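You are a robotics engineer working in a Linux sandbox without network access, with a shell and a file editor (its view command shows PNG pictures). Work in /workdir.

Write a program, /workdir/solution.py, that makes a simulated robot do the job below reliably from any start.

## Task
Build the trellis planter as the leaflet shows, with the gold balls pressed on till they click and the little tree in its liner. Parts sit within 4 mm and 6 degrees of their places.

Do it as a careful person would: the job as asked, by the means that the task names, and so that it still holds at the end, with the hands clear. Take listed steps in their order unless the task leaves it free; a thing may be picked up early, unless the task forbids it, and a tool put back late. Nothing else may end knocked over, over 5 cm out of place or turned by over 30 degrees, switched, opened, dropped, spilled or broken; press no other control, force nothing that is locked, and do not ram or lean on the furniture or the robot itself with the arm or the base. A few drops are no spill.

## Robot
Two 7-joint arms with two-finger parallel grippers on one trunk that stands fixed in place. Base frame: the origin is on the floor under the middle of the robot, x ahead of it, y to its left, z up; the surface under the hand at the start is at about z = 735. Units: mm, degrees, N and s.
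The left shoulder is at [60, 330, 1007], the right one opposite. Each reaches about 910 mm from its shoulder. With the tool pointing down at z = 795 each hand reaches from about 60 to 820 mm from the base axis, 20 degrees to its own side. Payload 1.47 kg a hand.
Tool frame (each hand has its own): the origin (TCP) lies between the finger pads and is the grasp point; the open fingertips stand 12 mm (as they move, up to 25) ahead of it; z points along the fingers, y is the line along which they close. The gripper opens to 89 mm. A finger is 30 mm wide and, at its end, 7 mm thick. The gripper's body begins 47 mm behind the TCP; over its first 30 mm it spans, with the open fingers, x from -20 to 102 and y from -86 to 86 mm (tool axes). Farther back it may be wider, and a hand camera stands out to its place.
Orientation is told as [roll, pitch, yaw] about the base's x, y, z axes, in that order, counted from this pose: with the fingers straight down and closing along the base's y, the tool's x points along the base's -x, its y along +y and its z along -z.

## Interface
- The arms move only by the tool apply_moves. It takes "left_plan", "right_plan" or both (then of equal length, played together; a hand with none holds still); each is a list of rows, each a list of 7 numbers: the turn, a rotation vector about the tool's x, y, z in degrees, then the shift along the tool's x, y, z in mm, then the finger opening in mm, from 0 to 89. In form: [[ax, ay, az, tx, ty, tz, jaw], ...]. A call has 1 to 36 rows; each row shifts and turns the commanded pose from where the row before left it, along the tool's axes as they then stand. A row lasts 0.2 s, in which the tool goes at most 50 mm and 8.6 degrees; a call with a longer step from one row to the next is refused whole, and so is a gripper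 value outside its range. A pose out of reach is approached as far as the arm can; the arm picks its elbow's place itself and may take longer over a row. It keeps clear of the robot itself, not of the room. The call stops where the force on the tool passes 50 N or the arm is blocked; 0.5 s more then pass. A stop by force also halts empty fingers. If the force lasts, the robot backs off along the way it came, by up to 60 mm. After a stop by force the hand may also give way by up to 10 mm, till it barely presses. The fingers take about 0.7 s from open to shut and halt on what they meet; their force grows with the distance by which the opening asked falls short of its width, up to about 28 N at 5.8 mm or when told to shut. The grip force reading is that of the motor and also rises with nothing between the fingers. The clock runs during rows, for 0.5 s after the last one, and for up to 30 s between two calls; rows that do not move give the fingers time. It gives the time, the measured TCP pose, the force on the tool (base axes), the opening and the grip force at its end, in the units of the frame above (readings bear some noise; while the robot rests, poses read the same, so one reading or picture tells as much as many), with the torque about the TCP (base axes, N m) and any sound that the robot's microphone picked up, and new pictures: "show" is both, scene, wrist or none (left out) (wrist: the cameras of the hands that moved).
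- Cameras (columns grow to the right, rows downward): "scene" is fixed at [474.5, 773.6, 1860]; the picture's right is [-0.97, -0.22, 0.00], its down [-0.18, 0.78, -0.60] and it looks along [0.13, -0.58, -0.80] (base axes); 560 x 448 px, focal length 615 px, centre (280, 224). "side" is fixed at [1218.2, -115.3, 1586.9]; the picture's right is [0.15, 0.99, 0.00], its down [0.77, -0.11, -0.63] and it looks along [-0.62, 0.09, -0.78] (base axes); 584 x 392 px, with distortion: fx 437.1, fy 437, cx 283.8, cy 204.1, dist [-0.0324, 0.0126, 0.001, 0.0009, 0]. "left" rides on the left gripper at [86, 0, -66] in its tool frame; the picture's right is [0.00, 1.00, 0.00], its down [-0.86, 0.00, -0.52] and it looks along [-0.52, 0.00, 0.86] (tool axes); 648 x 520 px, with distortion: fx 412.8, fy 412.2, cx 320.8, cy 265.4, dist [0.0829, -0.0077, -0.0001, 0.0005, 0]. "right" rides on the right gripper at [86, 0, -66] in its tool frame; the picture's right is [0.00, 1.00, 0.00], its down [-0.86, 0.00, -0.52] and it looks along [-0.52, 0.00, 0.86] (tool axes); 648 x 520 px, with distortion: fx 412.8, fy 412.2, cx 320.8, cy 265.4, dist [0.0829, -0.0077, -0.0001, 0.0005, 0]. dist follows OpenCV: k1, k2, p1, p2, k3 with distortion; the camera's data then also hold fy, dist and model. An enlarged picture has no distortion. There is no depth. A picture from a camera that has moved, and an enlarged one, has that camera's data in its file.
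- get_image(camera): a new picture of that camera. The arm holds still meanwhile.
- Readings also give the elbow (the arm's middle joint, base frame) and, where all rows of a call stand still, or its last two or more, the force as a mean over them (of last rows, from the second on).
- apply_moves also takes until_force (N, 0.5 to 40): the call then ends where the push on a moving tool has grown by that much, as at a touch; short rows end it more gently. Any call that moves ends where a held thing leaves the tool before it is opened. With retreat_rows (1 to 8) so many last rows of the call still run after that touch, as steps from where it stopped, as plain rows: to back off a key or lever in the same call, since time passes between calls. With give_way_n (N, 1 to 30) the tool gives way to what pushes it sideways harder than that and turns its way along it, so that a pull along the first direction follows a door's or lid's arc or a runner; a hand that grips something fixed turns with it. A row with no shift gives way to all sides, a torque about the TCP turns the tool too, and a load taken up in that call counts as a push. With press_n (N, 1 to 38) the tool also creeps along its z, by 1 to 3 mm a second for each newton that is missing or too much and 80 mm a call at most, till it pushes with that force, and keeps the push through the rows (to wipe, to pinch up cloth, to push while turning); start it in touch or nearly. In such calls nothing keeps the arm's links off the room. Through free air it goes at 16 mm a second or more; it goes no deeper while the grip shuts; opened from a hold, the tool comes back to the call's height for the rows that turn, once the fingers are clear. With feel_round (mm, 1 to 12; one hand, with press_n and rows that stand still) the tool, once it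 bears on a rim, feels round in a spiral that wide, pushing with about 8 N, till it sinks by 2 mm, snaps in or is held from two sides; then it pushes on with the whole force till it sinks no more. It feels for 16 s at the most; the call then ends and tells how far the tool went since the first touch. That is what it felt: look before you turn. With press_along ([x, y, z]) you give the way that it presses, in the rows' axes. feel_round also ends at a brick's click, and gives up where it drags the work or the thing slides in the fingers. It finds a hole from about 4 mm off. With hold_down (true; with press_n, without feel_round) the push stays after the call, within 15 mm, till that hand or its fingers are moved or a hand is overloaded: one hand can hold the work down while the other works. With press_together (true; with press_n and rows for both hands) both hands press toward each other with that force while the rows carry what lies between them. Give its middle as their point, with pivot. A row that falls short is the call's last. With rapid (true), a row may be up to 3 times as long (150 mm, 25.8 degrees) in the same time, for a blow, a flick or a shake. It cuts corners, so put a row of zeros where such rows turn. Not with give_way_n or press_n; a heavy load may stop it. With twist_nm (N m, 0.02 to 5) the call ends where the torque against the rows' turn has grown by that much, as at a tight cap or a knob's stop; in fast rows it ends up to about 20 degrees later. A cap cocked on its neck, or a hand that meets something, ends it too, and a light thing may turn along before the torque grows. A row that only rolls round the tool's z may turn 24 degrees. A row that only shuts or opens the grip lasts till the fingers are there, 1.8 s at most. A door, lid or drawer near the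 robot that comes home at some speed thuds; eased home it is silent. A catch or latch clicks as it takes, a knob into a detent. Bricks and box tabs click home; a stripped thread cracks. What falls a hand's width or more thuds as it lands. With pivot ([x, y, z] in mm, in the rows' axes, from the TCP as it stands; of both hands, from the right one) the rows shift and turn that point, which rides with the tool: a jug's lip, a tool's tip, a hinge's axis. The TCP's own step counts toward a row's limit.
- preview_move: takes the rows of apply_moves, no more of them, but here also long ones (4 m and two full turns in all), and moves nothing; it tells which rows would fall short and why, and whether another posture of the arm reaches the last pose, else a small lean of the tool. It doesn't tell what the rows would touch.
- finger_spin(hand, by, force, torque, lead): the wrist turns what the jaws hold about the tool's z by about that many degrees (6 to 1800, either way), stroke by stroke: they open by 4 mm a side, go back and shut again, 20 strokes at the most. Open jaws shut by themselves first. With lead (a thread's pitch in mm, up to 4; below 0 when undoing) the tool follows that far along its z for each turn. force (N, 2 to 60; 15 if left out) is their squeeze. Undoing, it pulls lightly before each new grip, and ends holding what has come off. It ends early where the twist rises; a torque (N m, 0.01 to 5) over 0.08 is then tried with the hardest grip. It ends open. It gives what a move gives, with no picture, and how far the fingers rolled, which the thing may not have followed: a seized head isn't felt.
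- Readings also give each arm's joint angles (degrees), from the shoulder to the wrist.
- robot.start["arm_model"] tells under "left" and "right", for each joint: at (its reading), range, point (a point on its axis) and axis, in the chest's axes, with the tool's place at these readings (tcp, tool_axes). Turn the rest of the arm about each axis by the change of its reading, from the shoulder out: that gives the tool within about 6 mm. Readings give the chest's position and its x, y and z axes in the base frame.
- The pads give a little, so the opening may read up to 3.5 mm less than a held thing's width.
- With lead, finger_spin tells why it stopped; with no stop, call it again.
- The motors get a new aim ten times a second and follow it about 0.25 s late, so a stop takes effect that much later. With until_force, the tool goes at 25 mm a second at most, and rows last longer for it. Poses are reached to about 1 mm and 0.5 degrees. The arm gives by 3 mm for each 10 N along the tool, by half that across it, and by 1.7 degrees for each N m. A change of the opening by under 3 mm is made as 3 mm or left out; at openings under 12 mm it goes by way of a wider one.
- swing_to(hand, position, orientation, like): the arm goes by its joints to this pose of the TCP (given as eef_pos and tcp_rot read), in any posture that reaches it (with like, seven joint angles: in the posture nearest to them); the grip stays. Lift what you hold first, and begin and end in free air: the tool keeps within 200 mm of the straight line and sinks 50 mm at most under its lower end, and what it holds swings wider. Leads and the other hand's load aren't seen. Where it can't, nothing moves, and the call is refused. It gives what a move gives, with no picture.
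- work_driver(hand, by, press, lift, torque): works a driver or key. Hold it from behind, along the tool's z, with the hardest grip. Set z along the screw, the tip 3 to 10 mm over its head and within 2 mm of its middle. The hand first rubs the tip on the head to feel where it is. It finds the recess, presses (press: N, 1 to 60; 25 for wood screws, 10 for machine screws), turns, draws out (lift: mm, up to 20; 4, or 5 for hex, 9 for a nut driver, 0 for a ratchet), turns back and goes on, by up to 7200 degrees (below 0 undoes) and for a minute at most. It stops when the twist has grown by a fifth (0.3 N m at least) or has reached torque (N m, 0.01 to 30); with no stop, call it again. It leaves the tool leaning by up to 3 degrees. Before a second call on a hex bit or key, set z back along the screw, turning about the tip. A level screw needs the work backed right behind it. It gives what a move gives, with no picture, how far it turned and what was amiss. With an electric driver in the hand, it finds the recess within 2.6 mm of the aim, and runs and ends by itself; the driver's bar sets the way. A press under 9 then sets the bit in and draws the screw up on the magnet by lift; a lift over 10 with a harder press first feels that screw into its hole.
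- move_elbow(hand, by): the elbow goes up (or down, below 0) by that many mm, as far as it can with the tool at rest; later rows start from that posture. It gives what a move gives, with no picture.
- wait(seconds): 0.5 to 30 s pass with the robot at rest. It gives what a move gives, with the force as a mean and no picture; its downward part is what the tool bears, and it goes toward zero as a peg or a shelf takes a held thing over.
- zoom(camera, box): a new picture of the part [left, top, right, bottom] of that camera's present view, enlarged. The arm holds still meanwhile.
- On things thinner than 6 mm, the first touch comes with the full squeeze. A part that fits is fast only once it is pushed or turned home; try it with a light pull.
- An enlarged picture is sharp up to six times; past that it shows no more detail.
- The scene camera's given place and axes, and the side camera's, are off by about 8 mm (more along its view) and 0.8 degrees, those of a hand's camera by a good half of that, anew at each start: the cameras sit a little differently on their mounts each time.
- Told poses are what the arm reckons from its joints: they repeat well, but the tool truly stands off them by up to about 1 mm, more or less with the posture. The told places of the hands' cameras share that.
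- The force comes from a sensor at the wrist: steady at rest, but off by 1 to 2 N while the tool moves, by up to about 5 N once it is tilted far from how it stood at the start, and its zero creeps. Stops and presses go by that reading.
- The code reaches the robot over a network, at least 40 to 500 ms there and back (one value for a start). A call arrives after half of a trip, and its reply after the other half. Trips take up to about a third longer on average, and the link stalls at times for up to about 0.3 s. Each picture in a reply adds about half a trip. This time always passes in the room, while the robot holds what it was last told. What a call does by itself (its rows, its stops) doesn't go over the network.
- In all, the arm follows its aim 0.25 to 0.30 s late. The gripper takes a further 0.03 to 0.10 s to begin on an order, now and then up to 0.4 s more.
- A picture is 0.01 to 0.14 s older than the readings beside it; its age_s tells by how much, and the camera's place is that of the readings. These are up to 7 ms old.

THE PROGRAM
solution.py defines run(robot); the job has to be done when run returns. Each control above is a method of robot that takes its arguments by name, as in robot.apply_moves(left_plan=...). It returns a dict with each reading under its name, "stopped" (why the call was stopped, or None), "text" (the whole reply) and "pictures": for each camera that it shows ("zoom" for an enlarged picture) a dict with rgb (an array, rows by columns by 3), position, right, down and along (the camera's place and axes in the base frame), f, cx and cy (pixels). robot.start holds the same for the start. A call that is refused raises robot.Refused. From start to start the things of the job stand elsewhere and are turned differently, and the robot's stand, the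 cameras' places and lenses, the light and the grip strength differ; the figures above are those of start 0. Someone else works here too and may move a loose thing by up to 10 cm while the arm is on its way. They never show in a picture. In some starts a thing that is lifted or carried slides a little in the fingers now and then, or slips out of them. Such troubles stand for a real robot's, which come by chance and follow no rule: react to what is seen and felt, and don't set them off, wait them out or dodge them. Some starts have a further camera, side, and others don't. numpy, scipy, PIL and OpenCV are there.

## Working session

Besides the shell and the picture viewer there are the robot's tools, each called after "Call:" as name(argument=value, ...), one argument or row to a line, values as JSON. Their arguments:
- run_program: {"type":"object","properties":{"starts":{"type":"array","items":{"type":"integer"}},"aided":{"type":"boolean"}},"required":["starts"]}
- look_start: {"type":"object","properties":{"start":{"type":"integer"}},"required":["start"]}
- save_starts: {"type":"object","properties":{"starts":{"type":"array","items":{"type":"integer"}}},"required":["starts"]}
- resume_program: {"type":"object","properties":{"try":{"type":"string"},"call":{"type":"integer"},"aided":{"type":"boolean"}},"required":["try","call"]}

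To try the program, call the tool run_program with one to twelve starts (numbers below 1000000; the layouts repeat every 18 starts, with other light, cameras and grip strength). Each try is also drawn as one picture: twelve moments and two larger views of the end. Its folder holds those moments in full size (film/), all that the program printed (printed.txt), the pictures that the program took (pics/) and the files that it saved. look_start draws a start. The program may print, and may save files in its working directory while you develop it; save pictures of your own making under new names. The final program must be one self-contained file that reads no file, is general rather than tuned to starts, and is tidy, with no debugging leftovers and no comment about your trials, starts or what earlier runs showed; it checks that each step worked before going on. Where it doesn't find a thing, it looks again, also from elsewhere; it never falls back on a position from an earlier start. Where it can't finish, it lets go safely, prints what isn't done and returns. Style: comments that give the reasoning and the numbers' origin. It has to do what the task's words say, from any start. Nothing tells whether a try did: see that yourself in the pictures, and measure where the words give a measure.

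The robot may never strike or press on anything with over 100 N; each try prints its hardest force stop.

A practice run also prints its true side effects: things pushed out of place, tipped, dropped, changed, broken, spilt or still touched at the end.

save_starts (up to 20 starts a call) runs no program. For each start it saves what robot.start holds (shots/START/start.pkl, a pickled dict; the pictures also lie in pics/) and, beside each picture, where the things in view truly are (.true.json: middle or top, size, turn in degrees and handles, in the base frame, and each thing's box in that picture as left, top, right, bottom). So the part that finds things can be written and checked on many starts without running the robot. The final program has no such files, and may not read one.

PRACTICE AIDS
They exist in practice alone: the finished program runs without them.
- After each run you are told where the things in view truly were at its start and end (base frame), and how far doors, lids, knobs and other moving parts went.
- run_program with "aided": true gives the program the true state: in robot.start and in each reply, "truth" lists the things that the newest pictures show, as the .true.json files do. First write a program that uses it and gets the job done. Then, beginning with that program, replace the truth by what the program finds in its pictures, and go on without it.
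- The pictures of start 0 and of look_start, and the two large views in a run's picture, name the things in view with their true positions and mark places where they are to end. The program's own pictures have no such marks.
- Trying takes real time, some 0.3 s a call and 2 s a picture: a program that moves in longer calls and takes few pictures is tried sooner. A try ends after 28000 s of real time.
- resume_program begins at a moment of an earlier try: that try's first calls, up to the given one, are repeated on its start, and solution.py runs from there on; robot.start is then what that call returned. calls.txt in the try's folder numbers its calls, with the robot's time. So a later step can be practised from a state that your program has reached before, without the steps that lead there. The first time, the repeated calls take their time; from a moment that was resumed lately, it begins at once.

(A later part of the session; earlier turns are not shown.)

View /workdir/dev/a.png

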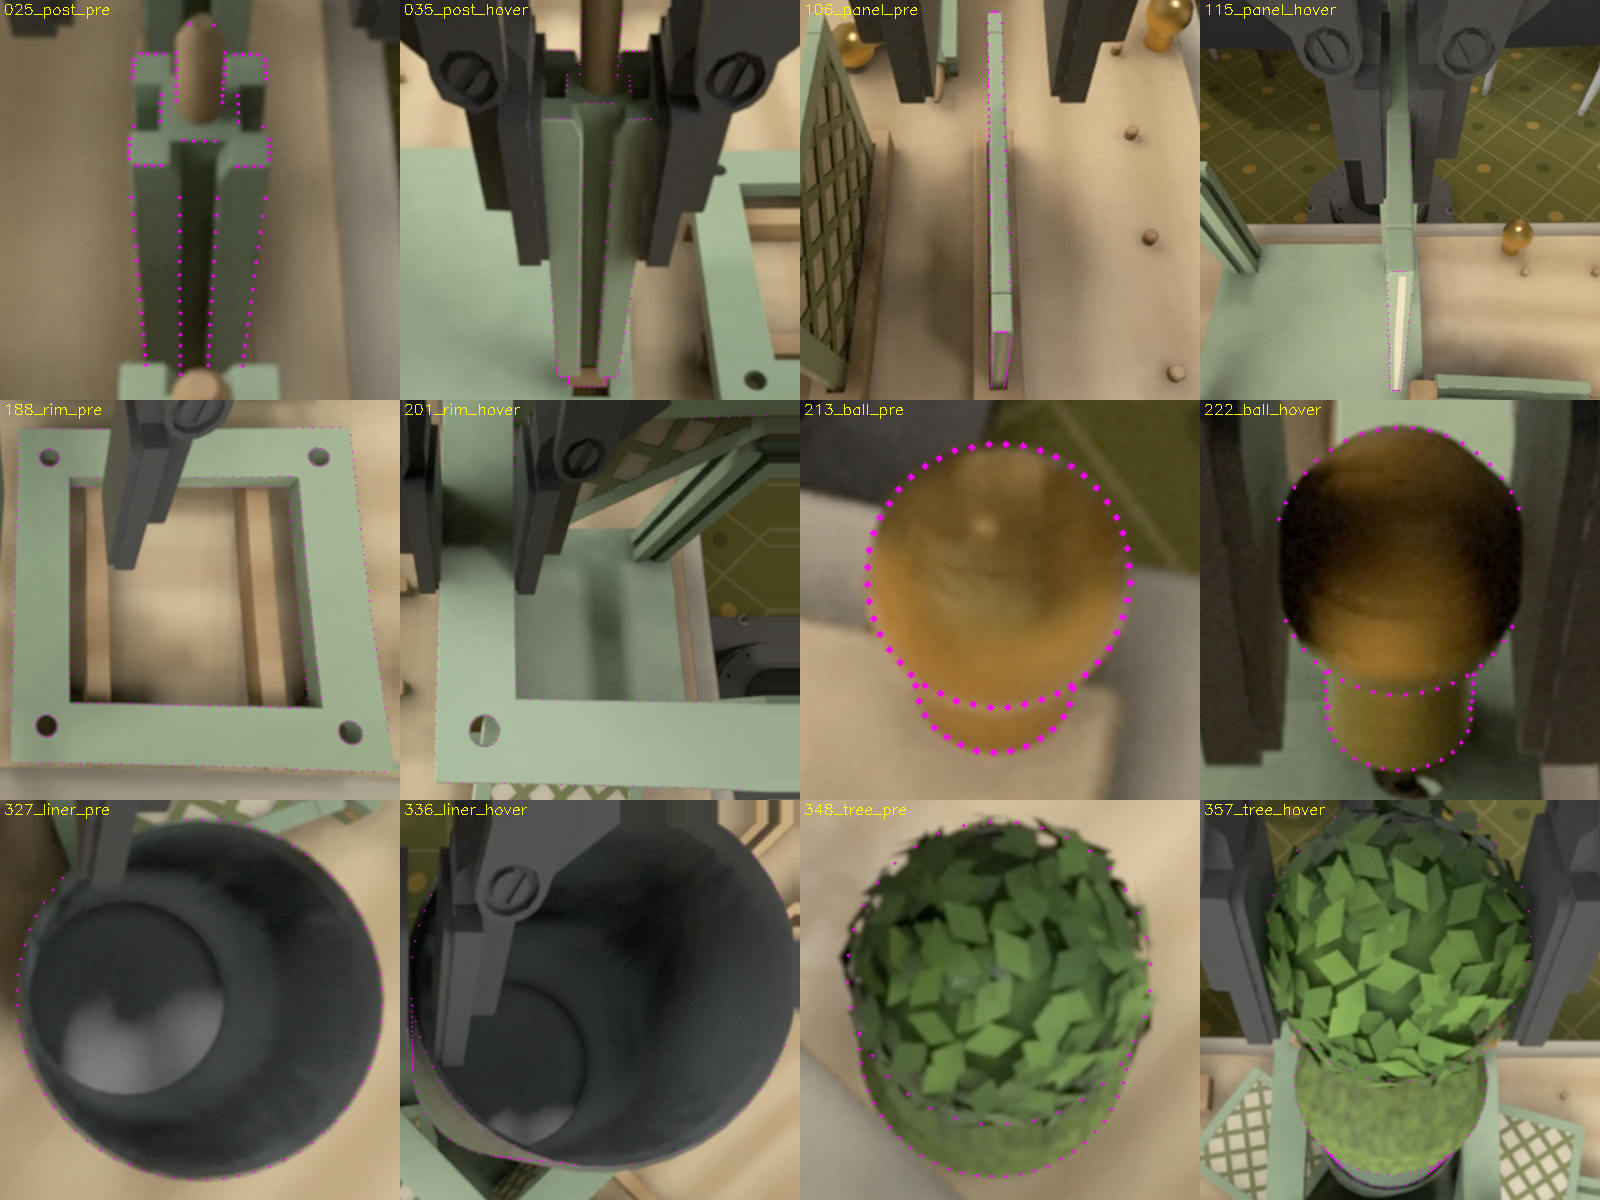

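```bash
cd /workdir && ls -la . src dev runs && cat src/10_geometry.py src/20_arm.py
```

```text
.:
total 64
drwxr-xr-x  8 agent agent  4096 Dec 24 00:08 .
drwxr-xr-x 22 root  root   4096 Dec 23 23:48 ..
drwxr-xr-x  2 agent agent  4096 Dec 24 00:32 dev
drwxr-xr-x  2 agent agent  4096 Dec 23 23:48 pics
drwxr-xr-x  7 agent agent  4096 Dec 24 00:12 runs
drwxr-xr-x 20 agent agent  4096 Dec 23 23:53 shots
-rw-r--r--  1 agent agent 31403 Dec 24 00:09 solution.py
drwxr-xr-x  2 agent agent  4096 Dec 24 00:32 src
drwxr-xr-x  3 agent agent  4096 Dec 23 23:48 start0

dev:
total 10304
drwxr-xr-x 2 agent agent    4096 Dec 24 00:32 .
drwxr-xr-x 8 agent agent    4096 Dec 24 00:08 ..
-rw-r--r-- 1 agent agent 2227407 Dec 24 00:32 a.png
-rw-r--r-- 1 agent agent 1421478 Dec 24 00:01 b.png
-rw-r--r-- 1 agent agent     707 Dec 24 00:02 cal.py
-rw-r--r-- 1 agent agent    1449 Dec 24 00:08 dbg.py
-rw-r--r-- 1 agent agent    5157 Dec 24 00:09 exp1.py
-rw-r--r-- 1 agent agent    1638 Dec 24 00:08 fake.py
-rw-r--r-- 1 agent agent    1772 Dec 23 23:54 lib0.py
-rw-r--r-- 1 agent agent    2301 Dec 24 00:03 lib1.py
-rw-r--r-- 1 agent agent     574 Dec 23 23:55 mont.py
-rw-r--r-- 1 agent agent    1709 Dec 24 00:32 off.py
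-rw-r--r-- 1 agent agent 3353006 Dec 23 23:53 scenes0.png
-rw-r--r-- 1 agent agent 3467188 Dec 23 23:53 scenes1.png
-rwxr-xr-x 1 agent agent     158 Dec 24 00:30 sect.sh
-rw-r--r-- 1 agent agent     649 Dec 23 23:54 summ.py
-rw-r--r-- 1 agent agent    1539 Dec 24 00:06 t.py
-rw-r--r-- 1 agent agent     464 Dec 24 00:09 t2.py
-rw-r--r-- 1 agent agent    1460 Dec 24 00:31 t3.py
-rw-r--r-- 1 agent agent    1352 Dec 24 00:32 t4.py
-rw-r--r-- 1 agent agent    3992 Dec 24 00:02 v0.py

runs:
total 28
drwxr-xr-x 7 agent agent 4096 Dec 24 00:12 .
drwxr-xr-x 8 agent agent 4096 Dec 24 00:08 ..
drwxr-xr-x 4 agent agent 4096 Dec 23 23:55 002_start0
drwxr-xr-x 4 agent agent 4096 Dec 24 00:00 003_start0
drwxr-xr-x 4 agent agent 4096 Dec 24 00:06 004_start0
drwxr-xr-x 4 agent agent 4096 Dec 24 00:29 005_start0
drwxr-xr-x 4 agent agent 4096 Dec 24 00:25 005_start1

src:
total 60
drwxr-xr-x 2 agent agent  4096 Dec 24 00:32 .
drwxr-xr-x 8 agent agent  4096 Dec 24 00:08 ..
-rw-r--r-- 1 agent agent  2230 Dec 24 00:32 10_geometry.py
-rw-r--r-- 1 agent agent  6644 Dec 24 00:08 20_arm.py
-rw-r--r-- 1 agent agent  8227 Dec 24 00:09 30_parts.py
-rw-r--r-- 1 agent agent  7706 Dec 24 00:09 40_plan.py
-rw-r--r-- 1 agent agent 15011 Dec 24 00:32 50_vision.py
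-rw-r--r-- 1 agent agent  1093 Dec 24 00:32 60_find.py
import itertools

import cv2
import numpy as np
from scipy import ndimage, optimize
from scipy.spatial.transform import Rotation

# --------------------------------------------------------------------------
# Poses (4 x 4 matrices, mm and degrees)
# --------------------------------------------------------------------------

UP = np.array([0.0, 0.0, 1.0])


def pose(position=(0, 0, 0), turn=(0, 0, 0)):
    """The pose with this position and this rotation vector."""
    T = np.eye(4)
    T[:3, :3] = cv2.Rodrigues(np.radians(np.array(turn, float)))[0]
    T[:3, 3] = position
    return T


def spin(angle):
    return pose(turn=(0, 0, angle))


def inverse(T):
    out = np.eye(4)
    out[:3, :3] = T[:3, :3].T
    out[:3, 3] = -T[:3, :3].T @ T[:3, 3]
    return out


def carry(T, points):
    return np.asarray(points, float) @ T[:3, :3].T + T[:3, 3]


def shifted(T, by):
    out = T.copy()
    out[:3, 3] += by
    return out


def turned(T, turn, about):
    """T turned by a rotation vector about a point, both in T's parent frame."""
    return pose(about, turn) @ shifted(T, -np.asarray(about, float))


def turn_between(A, B):
    """The rotation vector, in the parent frame, that turns A's axes into B's."""
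    return Rotation.from_matrix(B[:3, :3] @ A[:3, :3].T).as_rotvec(degrees=True)


def length(v):
    return float(np.linalg.norm(v))


def unit(v):
    v = np.asarray(v, float)
    return v / np.maximum(np.linalg.norm(v, axis=-1, keepdims=True), 1e-9)


def angle(a, b):
    return float(np.degrees(np.arccos(np.clip(unit(a) @ unit(b), -1, 1))))


def heading(v):
    return float(np.degrees(np.arctan2(v[1], v[0])))


def wrapped(a, period=360):
    return (a + period / 2) % period - period / 2


def lean_to(axis):
    """The shortest rotation vector that turns the vertical into this axis."""
    return unit([-axis[1], axis[0], 0]) * angle(UP, axis)


FINGERS_DOWN = np.diag([-1.0, 1.0, -1.0, 1.0])   # the tool at roll, pitch, yaw 0


def tool_pose(position, yaw, tilt=0.0, roll=0.0):
    """A tool pose from the robot's angles; tilt (its pitch) turns about the closing line."""
    return (pose(position, (0, 0, yaw)) @ pose(turn=(0, tilt, 0))
            @ pose(turn=(roll, 0, 0)) @ FINGERS_DOWN)


# --------------------------------------------------------------------------
# The arms
# --------------------------------------------------------------------------

# Link lengths, worked out from the joint points of robot.start["arm_model"].
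UPPER_ARM, FOREARM, WRIST_OFFSET, HAND_LENGTH = 297.7, 351.2, 76.0, 247.0
STRETCH = 641.0         # shoulder to wrist; 8 mm short of the straight arm
WIDE_OPEN = 89.0
CAMERA = pose((86, 0, -66), (0, -31.15, 0)) @ spin(90)   # as told, in the tool frame


class Trouble(Exception):
    """A step did not work out; the message says what was seen or felt."""


def fingertip(opening):
    """How far the tips stand ahead of the TCP: they swing on 55 mm links from 12 to 25 mm."""
    return float(np.sqrt(55.0 ** 2 - (opening / 2 - 9.0) ** 2)) - 30.0


class Arm:
    """One arm. It keeps track of the commanded pose, since rows count from that."""

    def __init__(self, robot, name):
        self.robot, self.name = robot, name
        self.side = 1 if name == "left" else -1
        self.reply = start = robot.start
        self.shoulder = (np.array(start["chest position"])
                         + np.array(start["arm_model"][name]["point"][0]) @ start["chest axes"])
        self.rest = tool_pose(self.shoulder + [340, 90 * self.side, 60], 180)
        self.aim = self.tool
        self.jaw = WIDE_OPEN
        self.camera = CAMERA            # replaced by the calibration
        self.bias = np.zeros(3)         # makes the two arms agree on where the base is

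    bias = np.zeros(3)

    def reading(self, what):
        return self.reply[f"{self.name}_{what}"]

    @property
    def tool(self):
        roll, pitch, yaw = self.reading("tcp_rot")
        return tool_pose(self.reading("eef_pos") + self.bias, yaw, pitch, roll)

    @property
    def force(self):
        return np.array(self.reading("contact_force"), float)

    @property
    def width(self):
        return float(self.reading("width"))

    def posture(self, T):
        """With the elbow up: stretch, bend of the wrist, roll of the hand, wrist and elbow."""
        along = T[:3, 2]
        flange = T[:3, 3] - HAND_LENGTH * along
        fore = unit(flange - self.shoulder)
        for _ in range(3):
            outward = unit(fore - (fore @ along) * along)
            wrist = flange - WRIST_OFFSET * outward
            stretch = length(wrist - self.shoulder)
            line = (wrist - self.shoulder) / stretch
            a = min((stretch ** 2 + UPPER_ARM ** 2 - FOREARM ** 2) / (2 * stretch), UPPER_ARM)
            elbow = (self.shoulder + a * line
                     + np.sqrt(UPPER_ARM ** 2 - a * a) * unit(UP - line[2] * line))
            fore = unit(wrist - elbow)
        bend = angle(fore, along) * np.sign(outward @ (line + UP))
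        return stretch, bend, heading(outward @ T[:3, :3]), wrist, elbow

    def strain(self, T):
        """0 for an easy pose, rising toward the arm's limits, infinite beyond them."""
        stretch, bend, roll, _, _ = self.posture(T)
        # A straight wrist is singular, and the last joint ends at 175 degrees.
        if not 230 < stretch < STRETCH or not 20 < bend < 125 or abs(roll) > 150:
            return np.inf
        return (max(stretch - 610, 0) / 25 + max(35 - bend, 0) / 15
                + max(abs(roll) - 120, 0) / 30)

    def within_reach(self, T):
        """T, drawn toward the shoulder as far as the arm needs."""
        for _ in range(4):
            excess = self.posture(T)[0] - STRETCH
            if excess <= 0:
                break
            T = shifted(T, unit((self.shoulder - T[:3, 3]) * [1, 1, 0]) * (1.2 * excess + 1))
        return T

    def sweep(self, A, B):
        """Poses from A to B, with the hand rolling round the way that its last joint allows."""
        ends = []
        for T in (A, B):
            lean = lean_to(-T[:3, 2])
            yaw = heading(-(pose(turn=-lean) @ T)[:3, 0])
            near = heading(T[:3, 3] - self.shoulder) + 180 + self.posture(T)[2]
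            ends.append(np.r_[T[:3, 3], lean, near + wrapped(yaw - near)])
        change = ends[1] - ends[0]
        count = int(max(length(change[:3]) / 30, length(change[3:]) / 7.5)) + 1
        steps = (ends[0] + change * (i + 1) / count for i in range(count))
        return [pose(s[:3], s[3:6]) @ spin(s[6]) @ FINGERS_DOWN for s in steps]

    def follow(self, path, step=45.0, settle=2, **options):
        """Go through these poses, at most step mm a row. Tells why it stopped, or None."""
        poses = [self.aim]
        for goal in path:
            start, turn = poses[-1], turn_between(poses[-1], goal)
            shift = goal[:3, 3] - start[:3, 3]
            count = int(max(length(shift) / step, length(turn) / 8.4)) + 1
            for part in np.arange(1, count + 1) / count:
                poses.append(shifted(turned(start, turn * part, start[:3, 3]), shift * part))
        poses += [poses[-1]] * settle
        for first in range(0, len(poses) - 1, 36):      # a call takes 36 rows
            stopped = self.play(poses[first:first + 37], **options)
            if stopped:
                return stopped
        return None

    def play(self, poses, **options):
        rows = []
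        for A, B in zip(poses, poses[1:]):
            move = inverse(A) @ B
            rows.append([*turn_between(np.eye(4), move).tolist(), *move[:3, 3].tolist(), self.jaw])
        self.reply = self.robot.apply_moves(**{f"{self.name}_plan": rows}, **options)
        self.aim = poses[-1]
        stopped, here = self.reply["stopped"], self.tool
        if stopped and "asked" in stopped:
            # After a touch the commanded pose lies on the path, as far along as the tool got.
            dense = [shifted(A, (B - A)[:3, 3] * part) for A, B in zip(poses, poses[1:])
                     for part in np.linspace(0, 1, 30)]
            self.aim = min(dense, key=lambda T: length((T - here)[:3, 3]))
        elif stopped or length((self.aim - here)[:3, 3]) > 20:
            self.aim = here
            stopped = stopped or "the arm fell short"
        return stopped

    def go(self, T, **options):
        return self.follow([T], **options)

    def set_jaw(self, opening):
        self.jaw = float(opening)
        self.go(self.aim, settle=0)

    def swing_to_rest(self):
        """To the rest pose, in the elbow-up posture with the hand's roll in mid range."""
        self.reply = self.robot.swing_to(
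            hand=self.name, position=(self.rest[:3, 3] - self.bias).tolist(),
            orientation=[0, 0, 180], like=[-15, -20, 0, 120, 0, 80, -15])
        self.aim = self.tool if self.reply["stopped"] else self.rest
```

```bash
cd /workdir && cat src/30_parts.py src/40_plan.py
```

```text
# --------------------------------------------------------------------------
# The kit. Sizes were measured in close-ups from the calibrated hand cameras.
# A part's frame has its origin in the middle of its foot and z along its axis;
# the base's lies in the middle of its top.
# --------------------------------------------------------------------------

CORNER = 58.0                       # sockets, pins and rim holes, from the middle
CORNERS = [(CORNER * a, CORNER * b) for a in (1, -1) for b in (1, -1)]
BASE_HALF, BASE_THICK, SOCKET_HALF = 74.0, 22.0, 7.3
POST_HALF, TENON, POST_TOP, PIN_TOP = 10.5, 16.0, 116.0, 136.0
PANEL_HALF, PANEL_FACE, PANEL_TOP = 51.0, 2.3, 98.0
RIM_HALF, RIM_INNER, RIM_THICK = 72.0, 49.0, 9.0
BALL_RADIUS, BALL_MIDDLE, NECK_RADIUS = 12.0, 21.0, 7.8
LINER_RADIUS, LINER_WALL, LINER_TOP = 44.0, 3.0, 120.0
POT_RADIUS, POT_TOP, CROWN_RADIUS, CROWN_MIDDLE = 39.0, 93.0, 28.0, 190.0
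BOARD_THICK = 10.0
WALL_TOP = POST_TOP - TENON         # where the rim lies, above the base


def box(middle, half):
    return "box", np.array(middle, float), np.array(half, float)


def drum(radius, low, high):
    return "drum", np.array([0, 0, (low + high) / 2]), np.array([radius, (high - low) / 2])


def globe(radius, height):
    return "globe", np.array([0, 0, height], float), np.array([radius], float)


RIM_BAR, BAR_HALF = (RIM_HALF + RIM_INNER) / 2, (RIM_HALF - RIM_INNER) / 2
SOLIDS = {
    "base": [box((0, 0, -BASE_THICK / 2), (BASE_HALF, BASE_HALF, BASE_THICK / 2))],
    "post": [box((0, 0, TENON + WALL_TOP / 2), (POST_HALF, POST_HALF, WALL_TOP / 2)),
             drum(3.5, 0, PIN_TOP)],
    "panel": [box((0, 0, PANEL_TOP / 2), (PANEL_HALF, PANEL_FACE, PANEL_TOP / 2))],
    "rim": [box((x * RIM_BAR, y * RIM_BAR, RIM_THICK / 2),
                (BAR_HALF if x else RIM_HALF, BAR_HALF if y else RIM_HALF, RIM_THICK / 2))
            for x, y in ((1, 0), (-1, 0), (0, 1), (0, -1))],
    "ball": [globe(BALL_RADIUS, BALL_MIDDLE), drum(NECK_RADIUS, 0, 12)],
    "liner": [drum(LINER_RADIUS, 0, LINER_TOP)],
    "tree": [drum(POT_RADIUS, 0, POT_TOP + 8), drum(6, 0, CROWN_MIDDLE),
             globe(CROWN_RADIUS, CROWN_MIDDLE)],
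    "post rack": [box((0, 0, 8), (14, 26, 8))],
    "panel rack": [box((0, 0, 8), (60, 9.5, 8))],
    "sleepers": [box((0, y, 7), (72, 5, 7)) for y in (-36, 36)],
}

# Where each kind goes, in the base's frame, in the leaflet's order.
SEATS = {
    "post": [pose((x, y, -TENON)) for x, y in CORNERS],
    "panel": [spin(a) @ pose((0, CORNER, 0)) for a in (0, 90, 180, 270)],
    "rim": [pose((0, 0, WALL_TOP))],
    "ball": [pose((x, y, WALL_TOP + RIM_THICK)) for x, y in CORNERS],
    "liner": [pose()],
    "tree": [pose((0, 0, LINER_WALL))],
}
# Turns about its axis that leave a part the same (round ones: the steps that are tried).
SAME_AFTER = {"post": 90, "panel": 180, "rim": 90, "ball": 30, "liner": 45, "tree": 30}
# Height above its seat at which a part first meets the planter.
ENTRY = {"post": TENON, "panel": WALL_TOP, "rim": PIN_TOP - POST_TOP,
         "ball": PIN_TOP - POST_TOP - RIM_THICK, "liner": WALL_TOP + RIM_THICK,
         "tree": LINER_TOP - LINER_WALL}


class Thing:
    def __init__(self, kind, T):
        self.kind, self.pose = kind, T
        self.seat = None        # its pose in the base's frame, once it is built in

    @property
    def position(self):
        return self.pose[:3, 3]

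    @property
    def tilt(self):
        return angle(self.pose[:3, 2], UP)

    def distance(self, points):
        """From each point to the thing's surface, negative inside."""
        local = carry(inverse(self.pose), points)
        nearest = np.inf
        for shape, middle, half in SOLIDS[self.kind]:
            q = local - middle
            if shape == "drum":
                q = np.stack([np.hypot(q[..., 0], q[..., 1]), q[..., 2]], -1)
            elif shape == "globe":
                q = np.linalg.norm(q, axis=-1, keepdims=True)
            q = np.abs(q) - half
            nearest = np.minimum(nearest, np.linalg.norm(np.maximum(q, 0), axis=-1)
                                 + np.minimum(q.max(-1), 0))
        return nearest


def beads(a, b, radius, count):
    """A string of spheres (x, y, z, radius) from a to b."""
    return np.c_[np.linspace(a, b, count), np.full(count, float(radius))]


def part_spheres(kind):
    """Spheres that cover a carried part."""
    if kind == "post":
        return beads((0, 0, 10), (0, 0, 122), 14, 8)
    if kind == "panel":
        return np.vstack([beads((-47, 0, z), (47, 0, z), 6, 10) for z in (4, 26, 48, 70, 92)])
    if kind == "rim":
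        return np.vstack([beads(*carry(spin(a), [(-66, y, 4.5), (66, y, 4.5)]), 7, 12)
                          for a in (0, 90, 180, 270) for y in (55, 66)])
    if kind == "ball":
        return np.array([[0, 0, BALL_MIDDLE, BALL_RADIUS], [0, 0, 7, 9]])
    radius, top = (LINER_RADIUS, LINER_TOP) if kind == "liner" else (POT_RADIUS, POT_TOP)
    wall = [beads(*carry(spin(a), [(radius - 9, 0, 9), (radius - 9, 0, top - 9)]), 11, 4)
            for a in range(0, 360, 30)]
    crown = [[0, 0, CROWN_MIDDLE, CROWN_RADIUS]] if kind == "tree" else []
    return np.vstack(wall + [[0, 0, 26, 28]] + crown)


def hand_spheres(opening):
    """Spheres that cover the fingers, and those that cover the rest of the hand.

    The sizes are the told ones, filled in from pictures that one hand took of the other.
    """
    tip, y = fingertip(opening), opening / 2
    finger = np.vstack(
        [beads((-12, y + 3.5, tip - z), (12, y + 3.5, tip - z), 3.6, 6) for z in (3.3, 9, 18, 30)]
        + [beads((-5, y + 8, tip - z), (5, y + 8, tip - z), 7, 2) for z in (17, 28)])
    link = beads((0, y + 12, tip - 43), (0, 0.73 * y + 42, tip - 68 - 0.27 * y), 13, 4)
    rest = np.vstack([link, beads((0, 14, -72), (0, 30, -72), 29, 2), [[0, 20, -115, 38]]])
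    middle = np.vstack([[[88, 0, -82, 21], [58, 0, -105, 14], [-38, 0, -98, 28]],   # camera, block
                        beads((0, 0, -155), (0, 0, -250), 44, 3)])
    mirror = np.array([1, -1, 1, 1])
    return np.vstack([finger, finger * mirror]), np.vstack([rest, rest * mirror, middle])


class Grip:
    """A way to hold a part: the tool's pose in the part's frame, and the jaw's openings."""

    def __init__(self, point, yaw, tilt, width, depth, play, roll=0.0):
        # The point lies between the pads, depth mm behind the fingertips.
        self.pose = tool_pose(point, yaw, tilt, roll) @ pose((0, 0, depth - fingertip(width)))
        self.point, self.tilt = np.array(point, float), tilt
        self.width, self.opening = width, min(width + 2 * play, WIDE_OPEN)
        self.release = width + 9 if play < 15 else self.opening


def grips(kind):
    """All ways to hold a kind of part from above.

    The tool may tilt about its closing line: the pads still lie flat on the part, and the
    arm reaches some 4 mm farther for each degree.
    """
    tilts = (0, 10, -10, 20, -20, 30, -30, 40, -40)
    if kind == "post":
        return [Grip((0, 0, POST_TOP - 20), yaw, tilt, 2 * POST_HALF, 17, 6)
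                for yaw in range(0, 360, 90) for tilt in tilts]
    if kind == "panel":
        return [Grip((0, 0, PANEL_TOP - 16), yaw, tilt, 2 * PANEL_FACE, 17, 10)
                for yaw in (0, 180) for tilt in tilts]
    if kind == "rim":       # across the middle of one bar
        return [Grip(carry(spin(bar), (0, RIM_BAR, RIM_THICK / 2)), bar + flip, tilt,
                     2 * BAR_HALF, 9, 3.5)
                for bar in range(0, 360, 90) for flip in (0, 180) for tilt in tilts]
    if kind == "ball":
        return [Grip((0, 0, BALL_MIDDLE), yaw, tilt, 2 * BALL_RADIUS, 10, 7)
                for yaw in range(0, 360, 15) for tilt in tilts]
    if kind == "liner":     # it is as wide as the open jaws, so by its wall
        return [Grip(carry(spin(at), (0, LINER_RADIUS - 1.7, LINER_TOP - 9)), at + flip, tilt,
                     LINER_WALL, 8, 7)
                for at in range(0, 360, 15) for flip in (0, 180) for tilt in tilts[:7]]
    # The tree hangs straight from its crown, and the hand stays clear of the planter.
    return [Grip((0, 0, CROWN_MIDDLE), yaw, tilt, 52, 16, 20)
            for yaw in range(0, 360, 15) for tilt in tilts]


# --------------------------------------------------------------------------
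# Keeping clear of things
# --------------------------------------------------------------------------

class Bench:
    """What is known to stand on the table, and how to move among it."""

    def __init__(self):
        self.things = []
        self.base = None
        self.table = 735.0      # as told; measured once the base is found

    @property
    def board(self):
        return self.table + BOARD_THICK

    def all(self, kind):
        return [thing for thing in self.things if thing.kind == kind]

    def loose(self, kind):
        return [thing for thing in self.all(kind) if thing.seat is None]

    def free_seats(self, kind):
        taken = [thing.seat[:3, 3] for thing in self.all(kind) if thing.seat is not None]
        return [seat for seat in SEATS[kind] if all(length(seat[:3, 3] - p) > 10 for p in taken)]

    def gaps(self, spheres, skip=None, table=True):
        """How far each sphere is from the nearest thing."""
        middles = spheres[..., :3]
        low, high = middles.reshape(-1, 3).min(0), middles.reshape(-1, 3).max(0)
        nearest = middles[..., 2] - self.table if table else np.full(middles.shape[:-1], 999.0)
        for thing in self.things:
            if thing is not skip and length(np.clip(thing.position, low, high) - thing.position) < 300:
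                nearest = np.minimum(nearest, thing.distance(middles))
        return nearest - spheres[..., 3]

    def arm_spheres(self, arm, poses, opening):
        """For each tool pose: the fingers' spheres, and those of hand and forearm."""
        fingers, hand = (posed(poses, spheres) for spheres in hand_spheres(opening))
        forearms = [beads(*arm.posture(T)[3:], 55, 6) for T in poses]
        return fingers, np.concatenate([hand, forearms], axis=1)

    def room(self, arm, poses, opening, skip=None):
        """The least gap round the hand at these poses. Fingers are known best: the rest counts 4 less."""
        fingers, hand = self.arm_spheres(arm, poses, opening)
        return min(self.gaps(fingers, skip).min(), self.gaps(hand, skip).min() - 4)

    def route(self, arm, goal, load=None):
        """Poses that lead to goal: up, across and down, no higher than it takes.

        load is the carried thing and its pose in the tool's frame.
        """
        start = arm.aim
        lowest = max(start[2, 3], goal[2, 3])
        best, best_lack = None, np.inf
        for rise, back in sorted(itertools.product(range(0, 301, 30), (0, 80, 160)), key=sum):
            over_start, over_goal = (
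                arm.within_reach(shifted(T, UP * (lowest + rise - T[2, 3]))) for T in (start, goal))
            across = arm.sweep(over_start, over_goal)
            bow = np.sin(np.pi * np.arange(1, len(across) + 1) / len(across))
            across = [arm.within_reach(shifted(T, (-back * b, 0, 0))) for T, b in zip(across, bow)]
            # A corner is named twice, so that the lagging arm does not cut it.
            path = ([start] + arm.sweep(start, over_start) + [over_start] + across
                    + [over_goal] + arm.sweep(over_goal, goal))
            spheres = list(self.arm_spheres(arm, path, max(arm.jaw, arm.width)))
            if load:
                spheres.append(posed([T @ load[1] for T in path], part_spheres(load[0].kind)))
            gap = self.gaps(np.concatenate(spheres, axis=1), load and load[0]).min(1)
            # 20 mm all along, except near the ends, where the work itself is closer.
            wanted = np.full(len(path), 20.0)
            for end in (0, -1):
                away = [length((T - path[end])[:2, 3]) + length(turn_between(T, path[end]))
                        for T in path]
                wanted = np.minimum(wanted, min(gap[end] - 1, 8) + 0.2 * np.array(away))
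            lack = (wanted - gap).max()
            if lack < best_lack:
                best, best_lack = path[1:], lack
            if lack <= 0:
                break
        if best_lack > 8:
            raise Trouble("no clear way for the arm")
        return best


def posed(poses, spheres):
    """The spheres carried to each of the poses."""
    return np.array([np.c_[carry(T, spheres[:, :3]), spheres[:, 3]] for T in poses])


def backed(T, by):
    """The tool drawn back along its fingers."""
    return T @ pose((0, 0, -by))


class Plan:
    """Which arm takes which thing how, and to which pose."""

    def __init__(self, cost, arm, thing, grip, lean, way_in, goal, way_out):
        self.cost, self.arm, self.thing, self.grip = cost, arm, thing, grip
        self.lean, self.way_in, self.goal, self.way_out = lean, way_in, goal, way_out

    @property
    def pick(self):
        return self.thing.pose @ self.lean @ self.grip.pose


def access(bench, arm, T, opening, rise, thing):
    """How tight it is for the hand at T and up to rise above it, and its best way in or out.

    The way, straight up or back along the fingers, always lies in the plane of the pads.
    """
    rooms = []
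    for way in (-T[:3, 2], unit(UP - T[2, 1] * T[:3, 1])):
        poses = [shifted(T, UP * h) for h in np.linspace(0, rise, 2 + int(rise / 30))]
        poses += [shifted(T, way * d) for d in (12, 25, 45, 70)]
        rooms.append((min(bench.room(arm, poses, opening, thing), 12), way))
        if rooms[0][0] == 12:
            break
    room, way = max(rooms, key=lambda r: r[0])
    return (np.inf if room < 0.5 else (12 - room) / 6), way


def best_plan(bench, arms, thing, goal, entry):
    """The easiest way to bring a thing to goal, coming down on it from entry mm; or None."""
    leans = [(0.0, np.eye(4))]
    if thing.kind == "panel" and thing.tilt < 10:
        # In its rack's slot (6.2 wide, 16 deep) a panel rocks 5.5 degrees: 30 mm more reach.
        upright = inverse(thing.pose) @ turned(thing.pose, -lean_to(thing.pose[:3, 2]),
                                               carry(thing.pose, (0, 0, 8)))
        leans += [(1.5, upright @ turned(np.eye(4), (a, 0, 0), (0, 0, 8))) for a in (-5.5, 5.5)]
    picks = []
    for arm, grip, (extra, lean) in itertools.product(arms, grips(thing.kind), leans):
        T = thing.pose @ lean @ grip.pose
        slant = angle(-T[:3, 2], UP)
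        if slant < 56:
            cost = extra + slant / 40 + abs(grip.tilt) / 40 + arm.strain(T)
            if cost < np.inf and arm.strain(shifted(T, 30 * (thing.pose @ lean)[:3, 2]
                                                    if thing.tilt < 10 else 30 * UP)) < np.inf:
                picks.append((cost, len(picks), arm, grip, lean, T))
    best, places = None, {}
    for cost, _, arm, grip, lean, T in sorted(picks):
        if best and cost >= best.cost:
            break
        tight, way_in = access(bench, arm, T, grip.opening, 30, thing)
        if tight == np.inf:
            continue
        # Round parts: count the turns from the grip, so that places are shared between grips.
        first = -heading(grip.pose[:3, 1]) if SAME_AFTER[thing.kind] < 90 else 0
        for turn in range(0, 360, SAME_AFTER[thing.kind]):
            end = goal @ spin(first + turn)
            P = end @ grip.pose
            key = (arm.name, (P.round(2) + 0.0).tobytes())
            if key not in places:
                strain = max(arm.strain(P), arm.strain(shifted(P, UP * entry)))
                places[key] = (strain, 0, None) if strain == np.inf else (
                    strain, *access(bench, arm, P, grip.release, entry, thing))
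            total = cost + tight + sum(places[key][:2])
            if total < (best.cost if best else np.inf):
                best = Plan(total, arm, thing, grip, lean, way_in, end, places[key][2])
    return best
```

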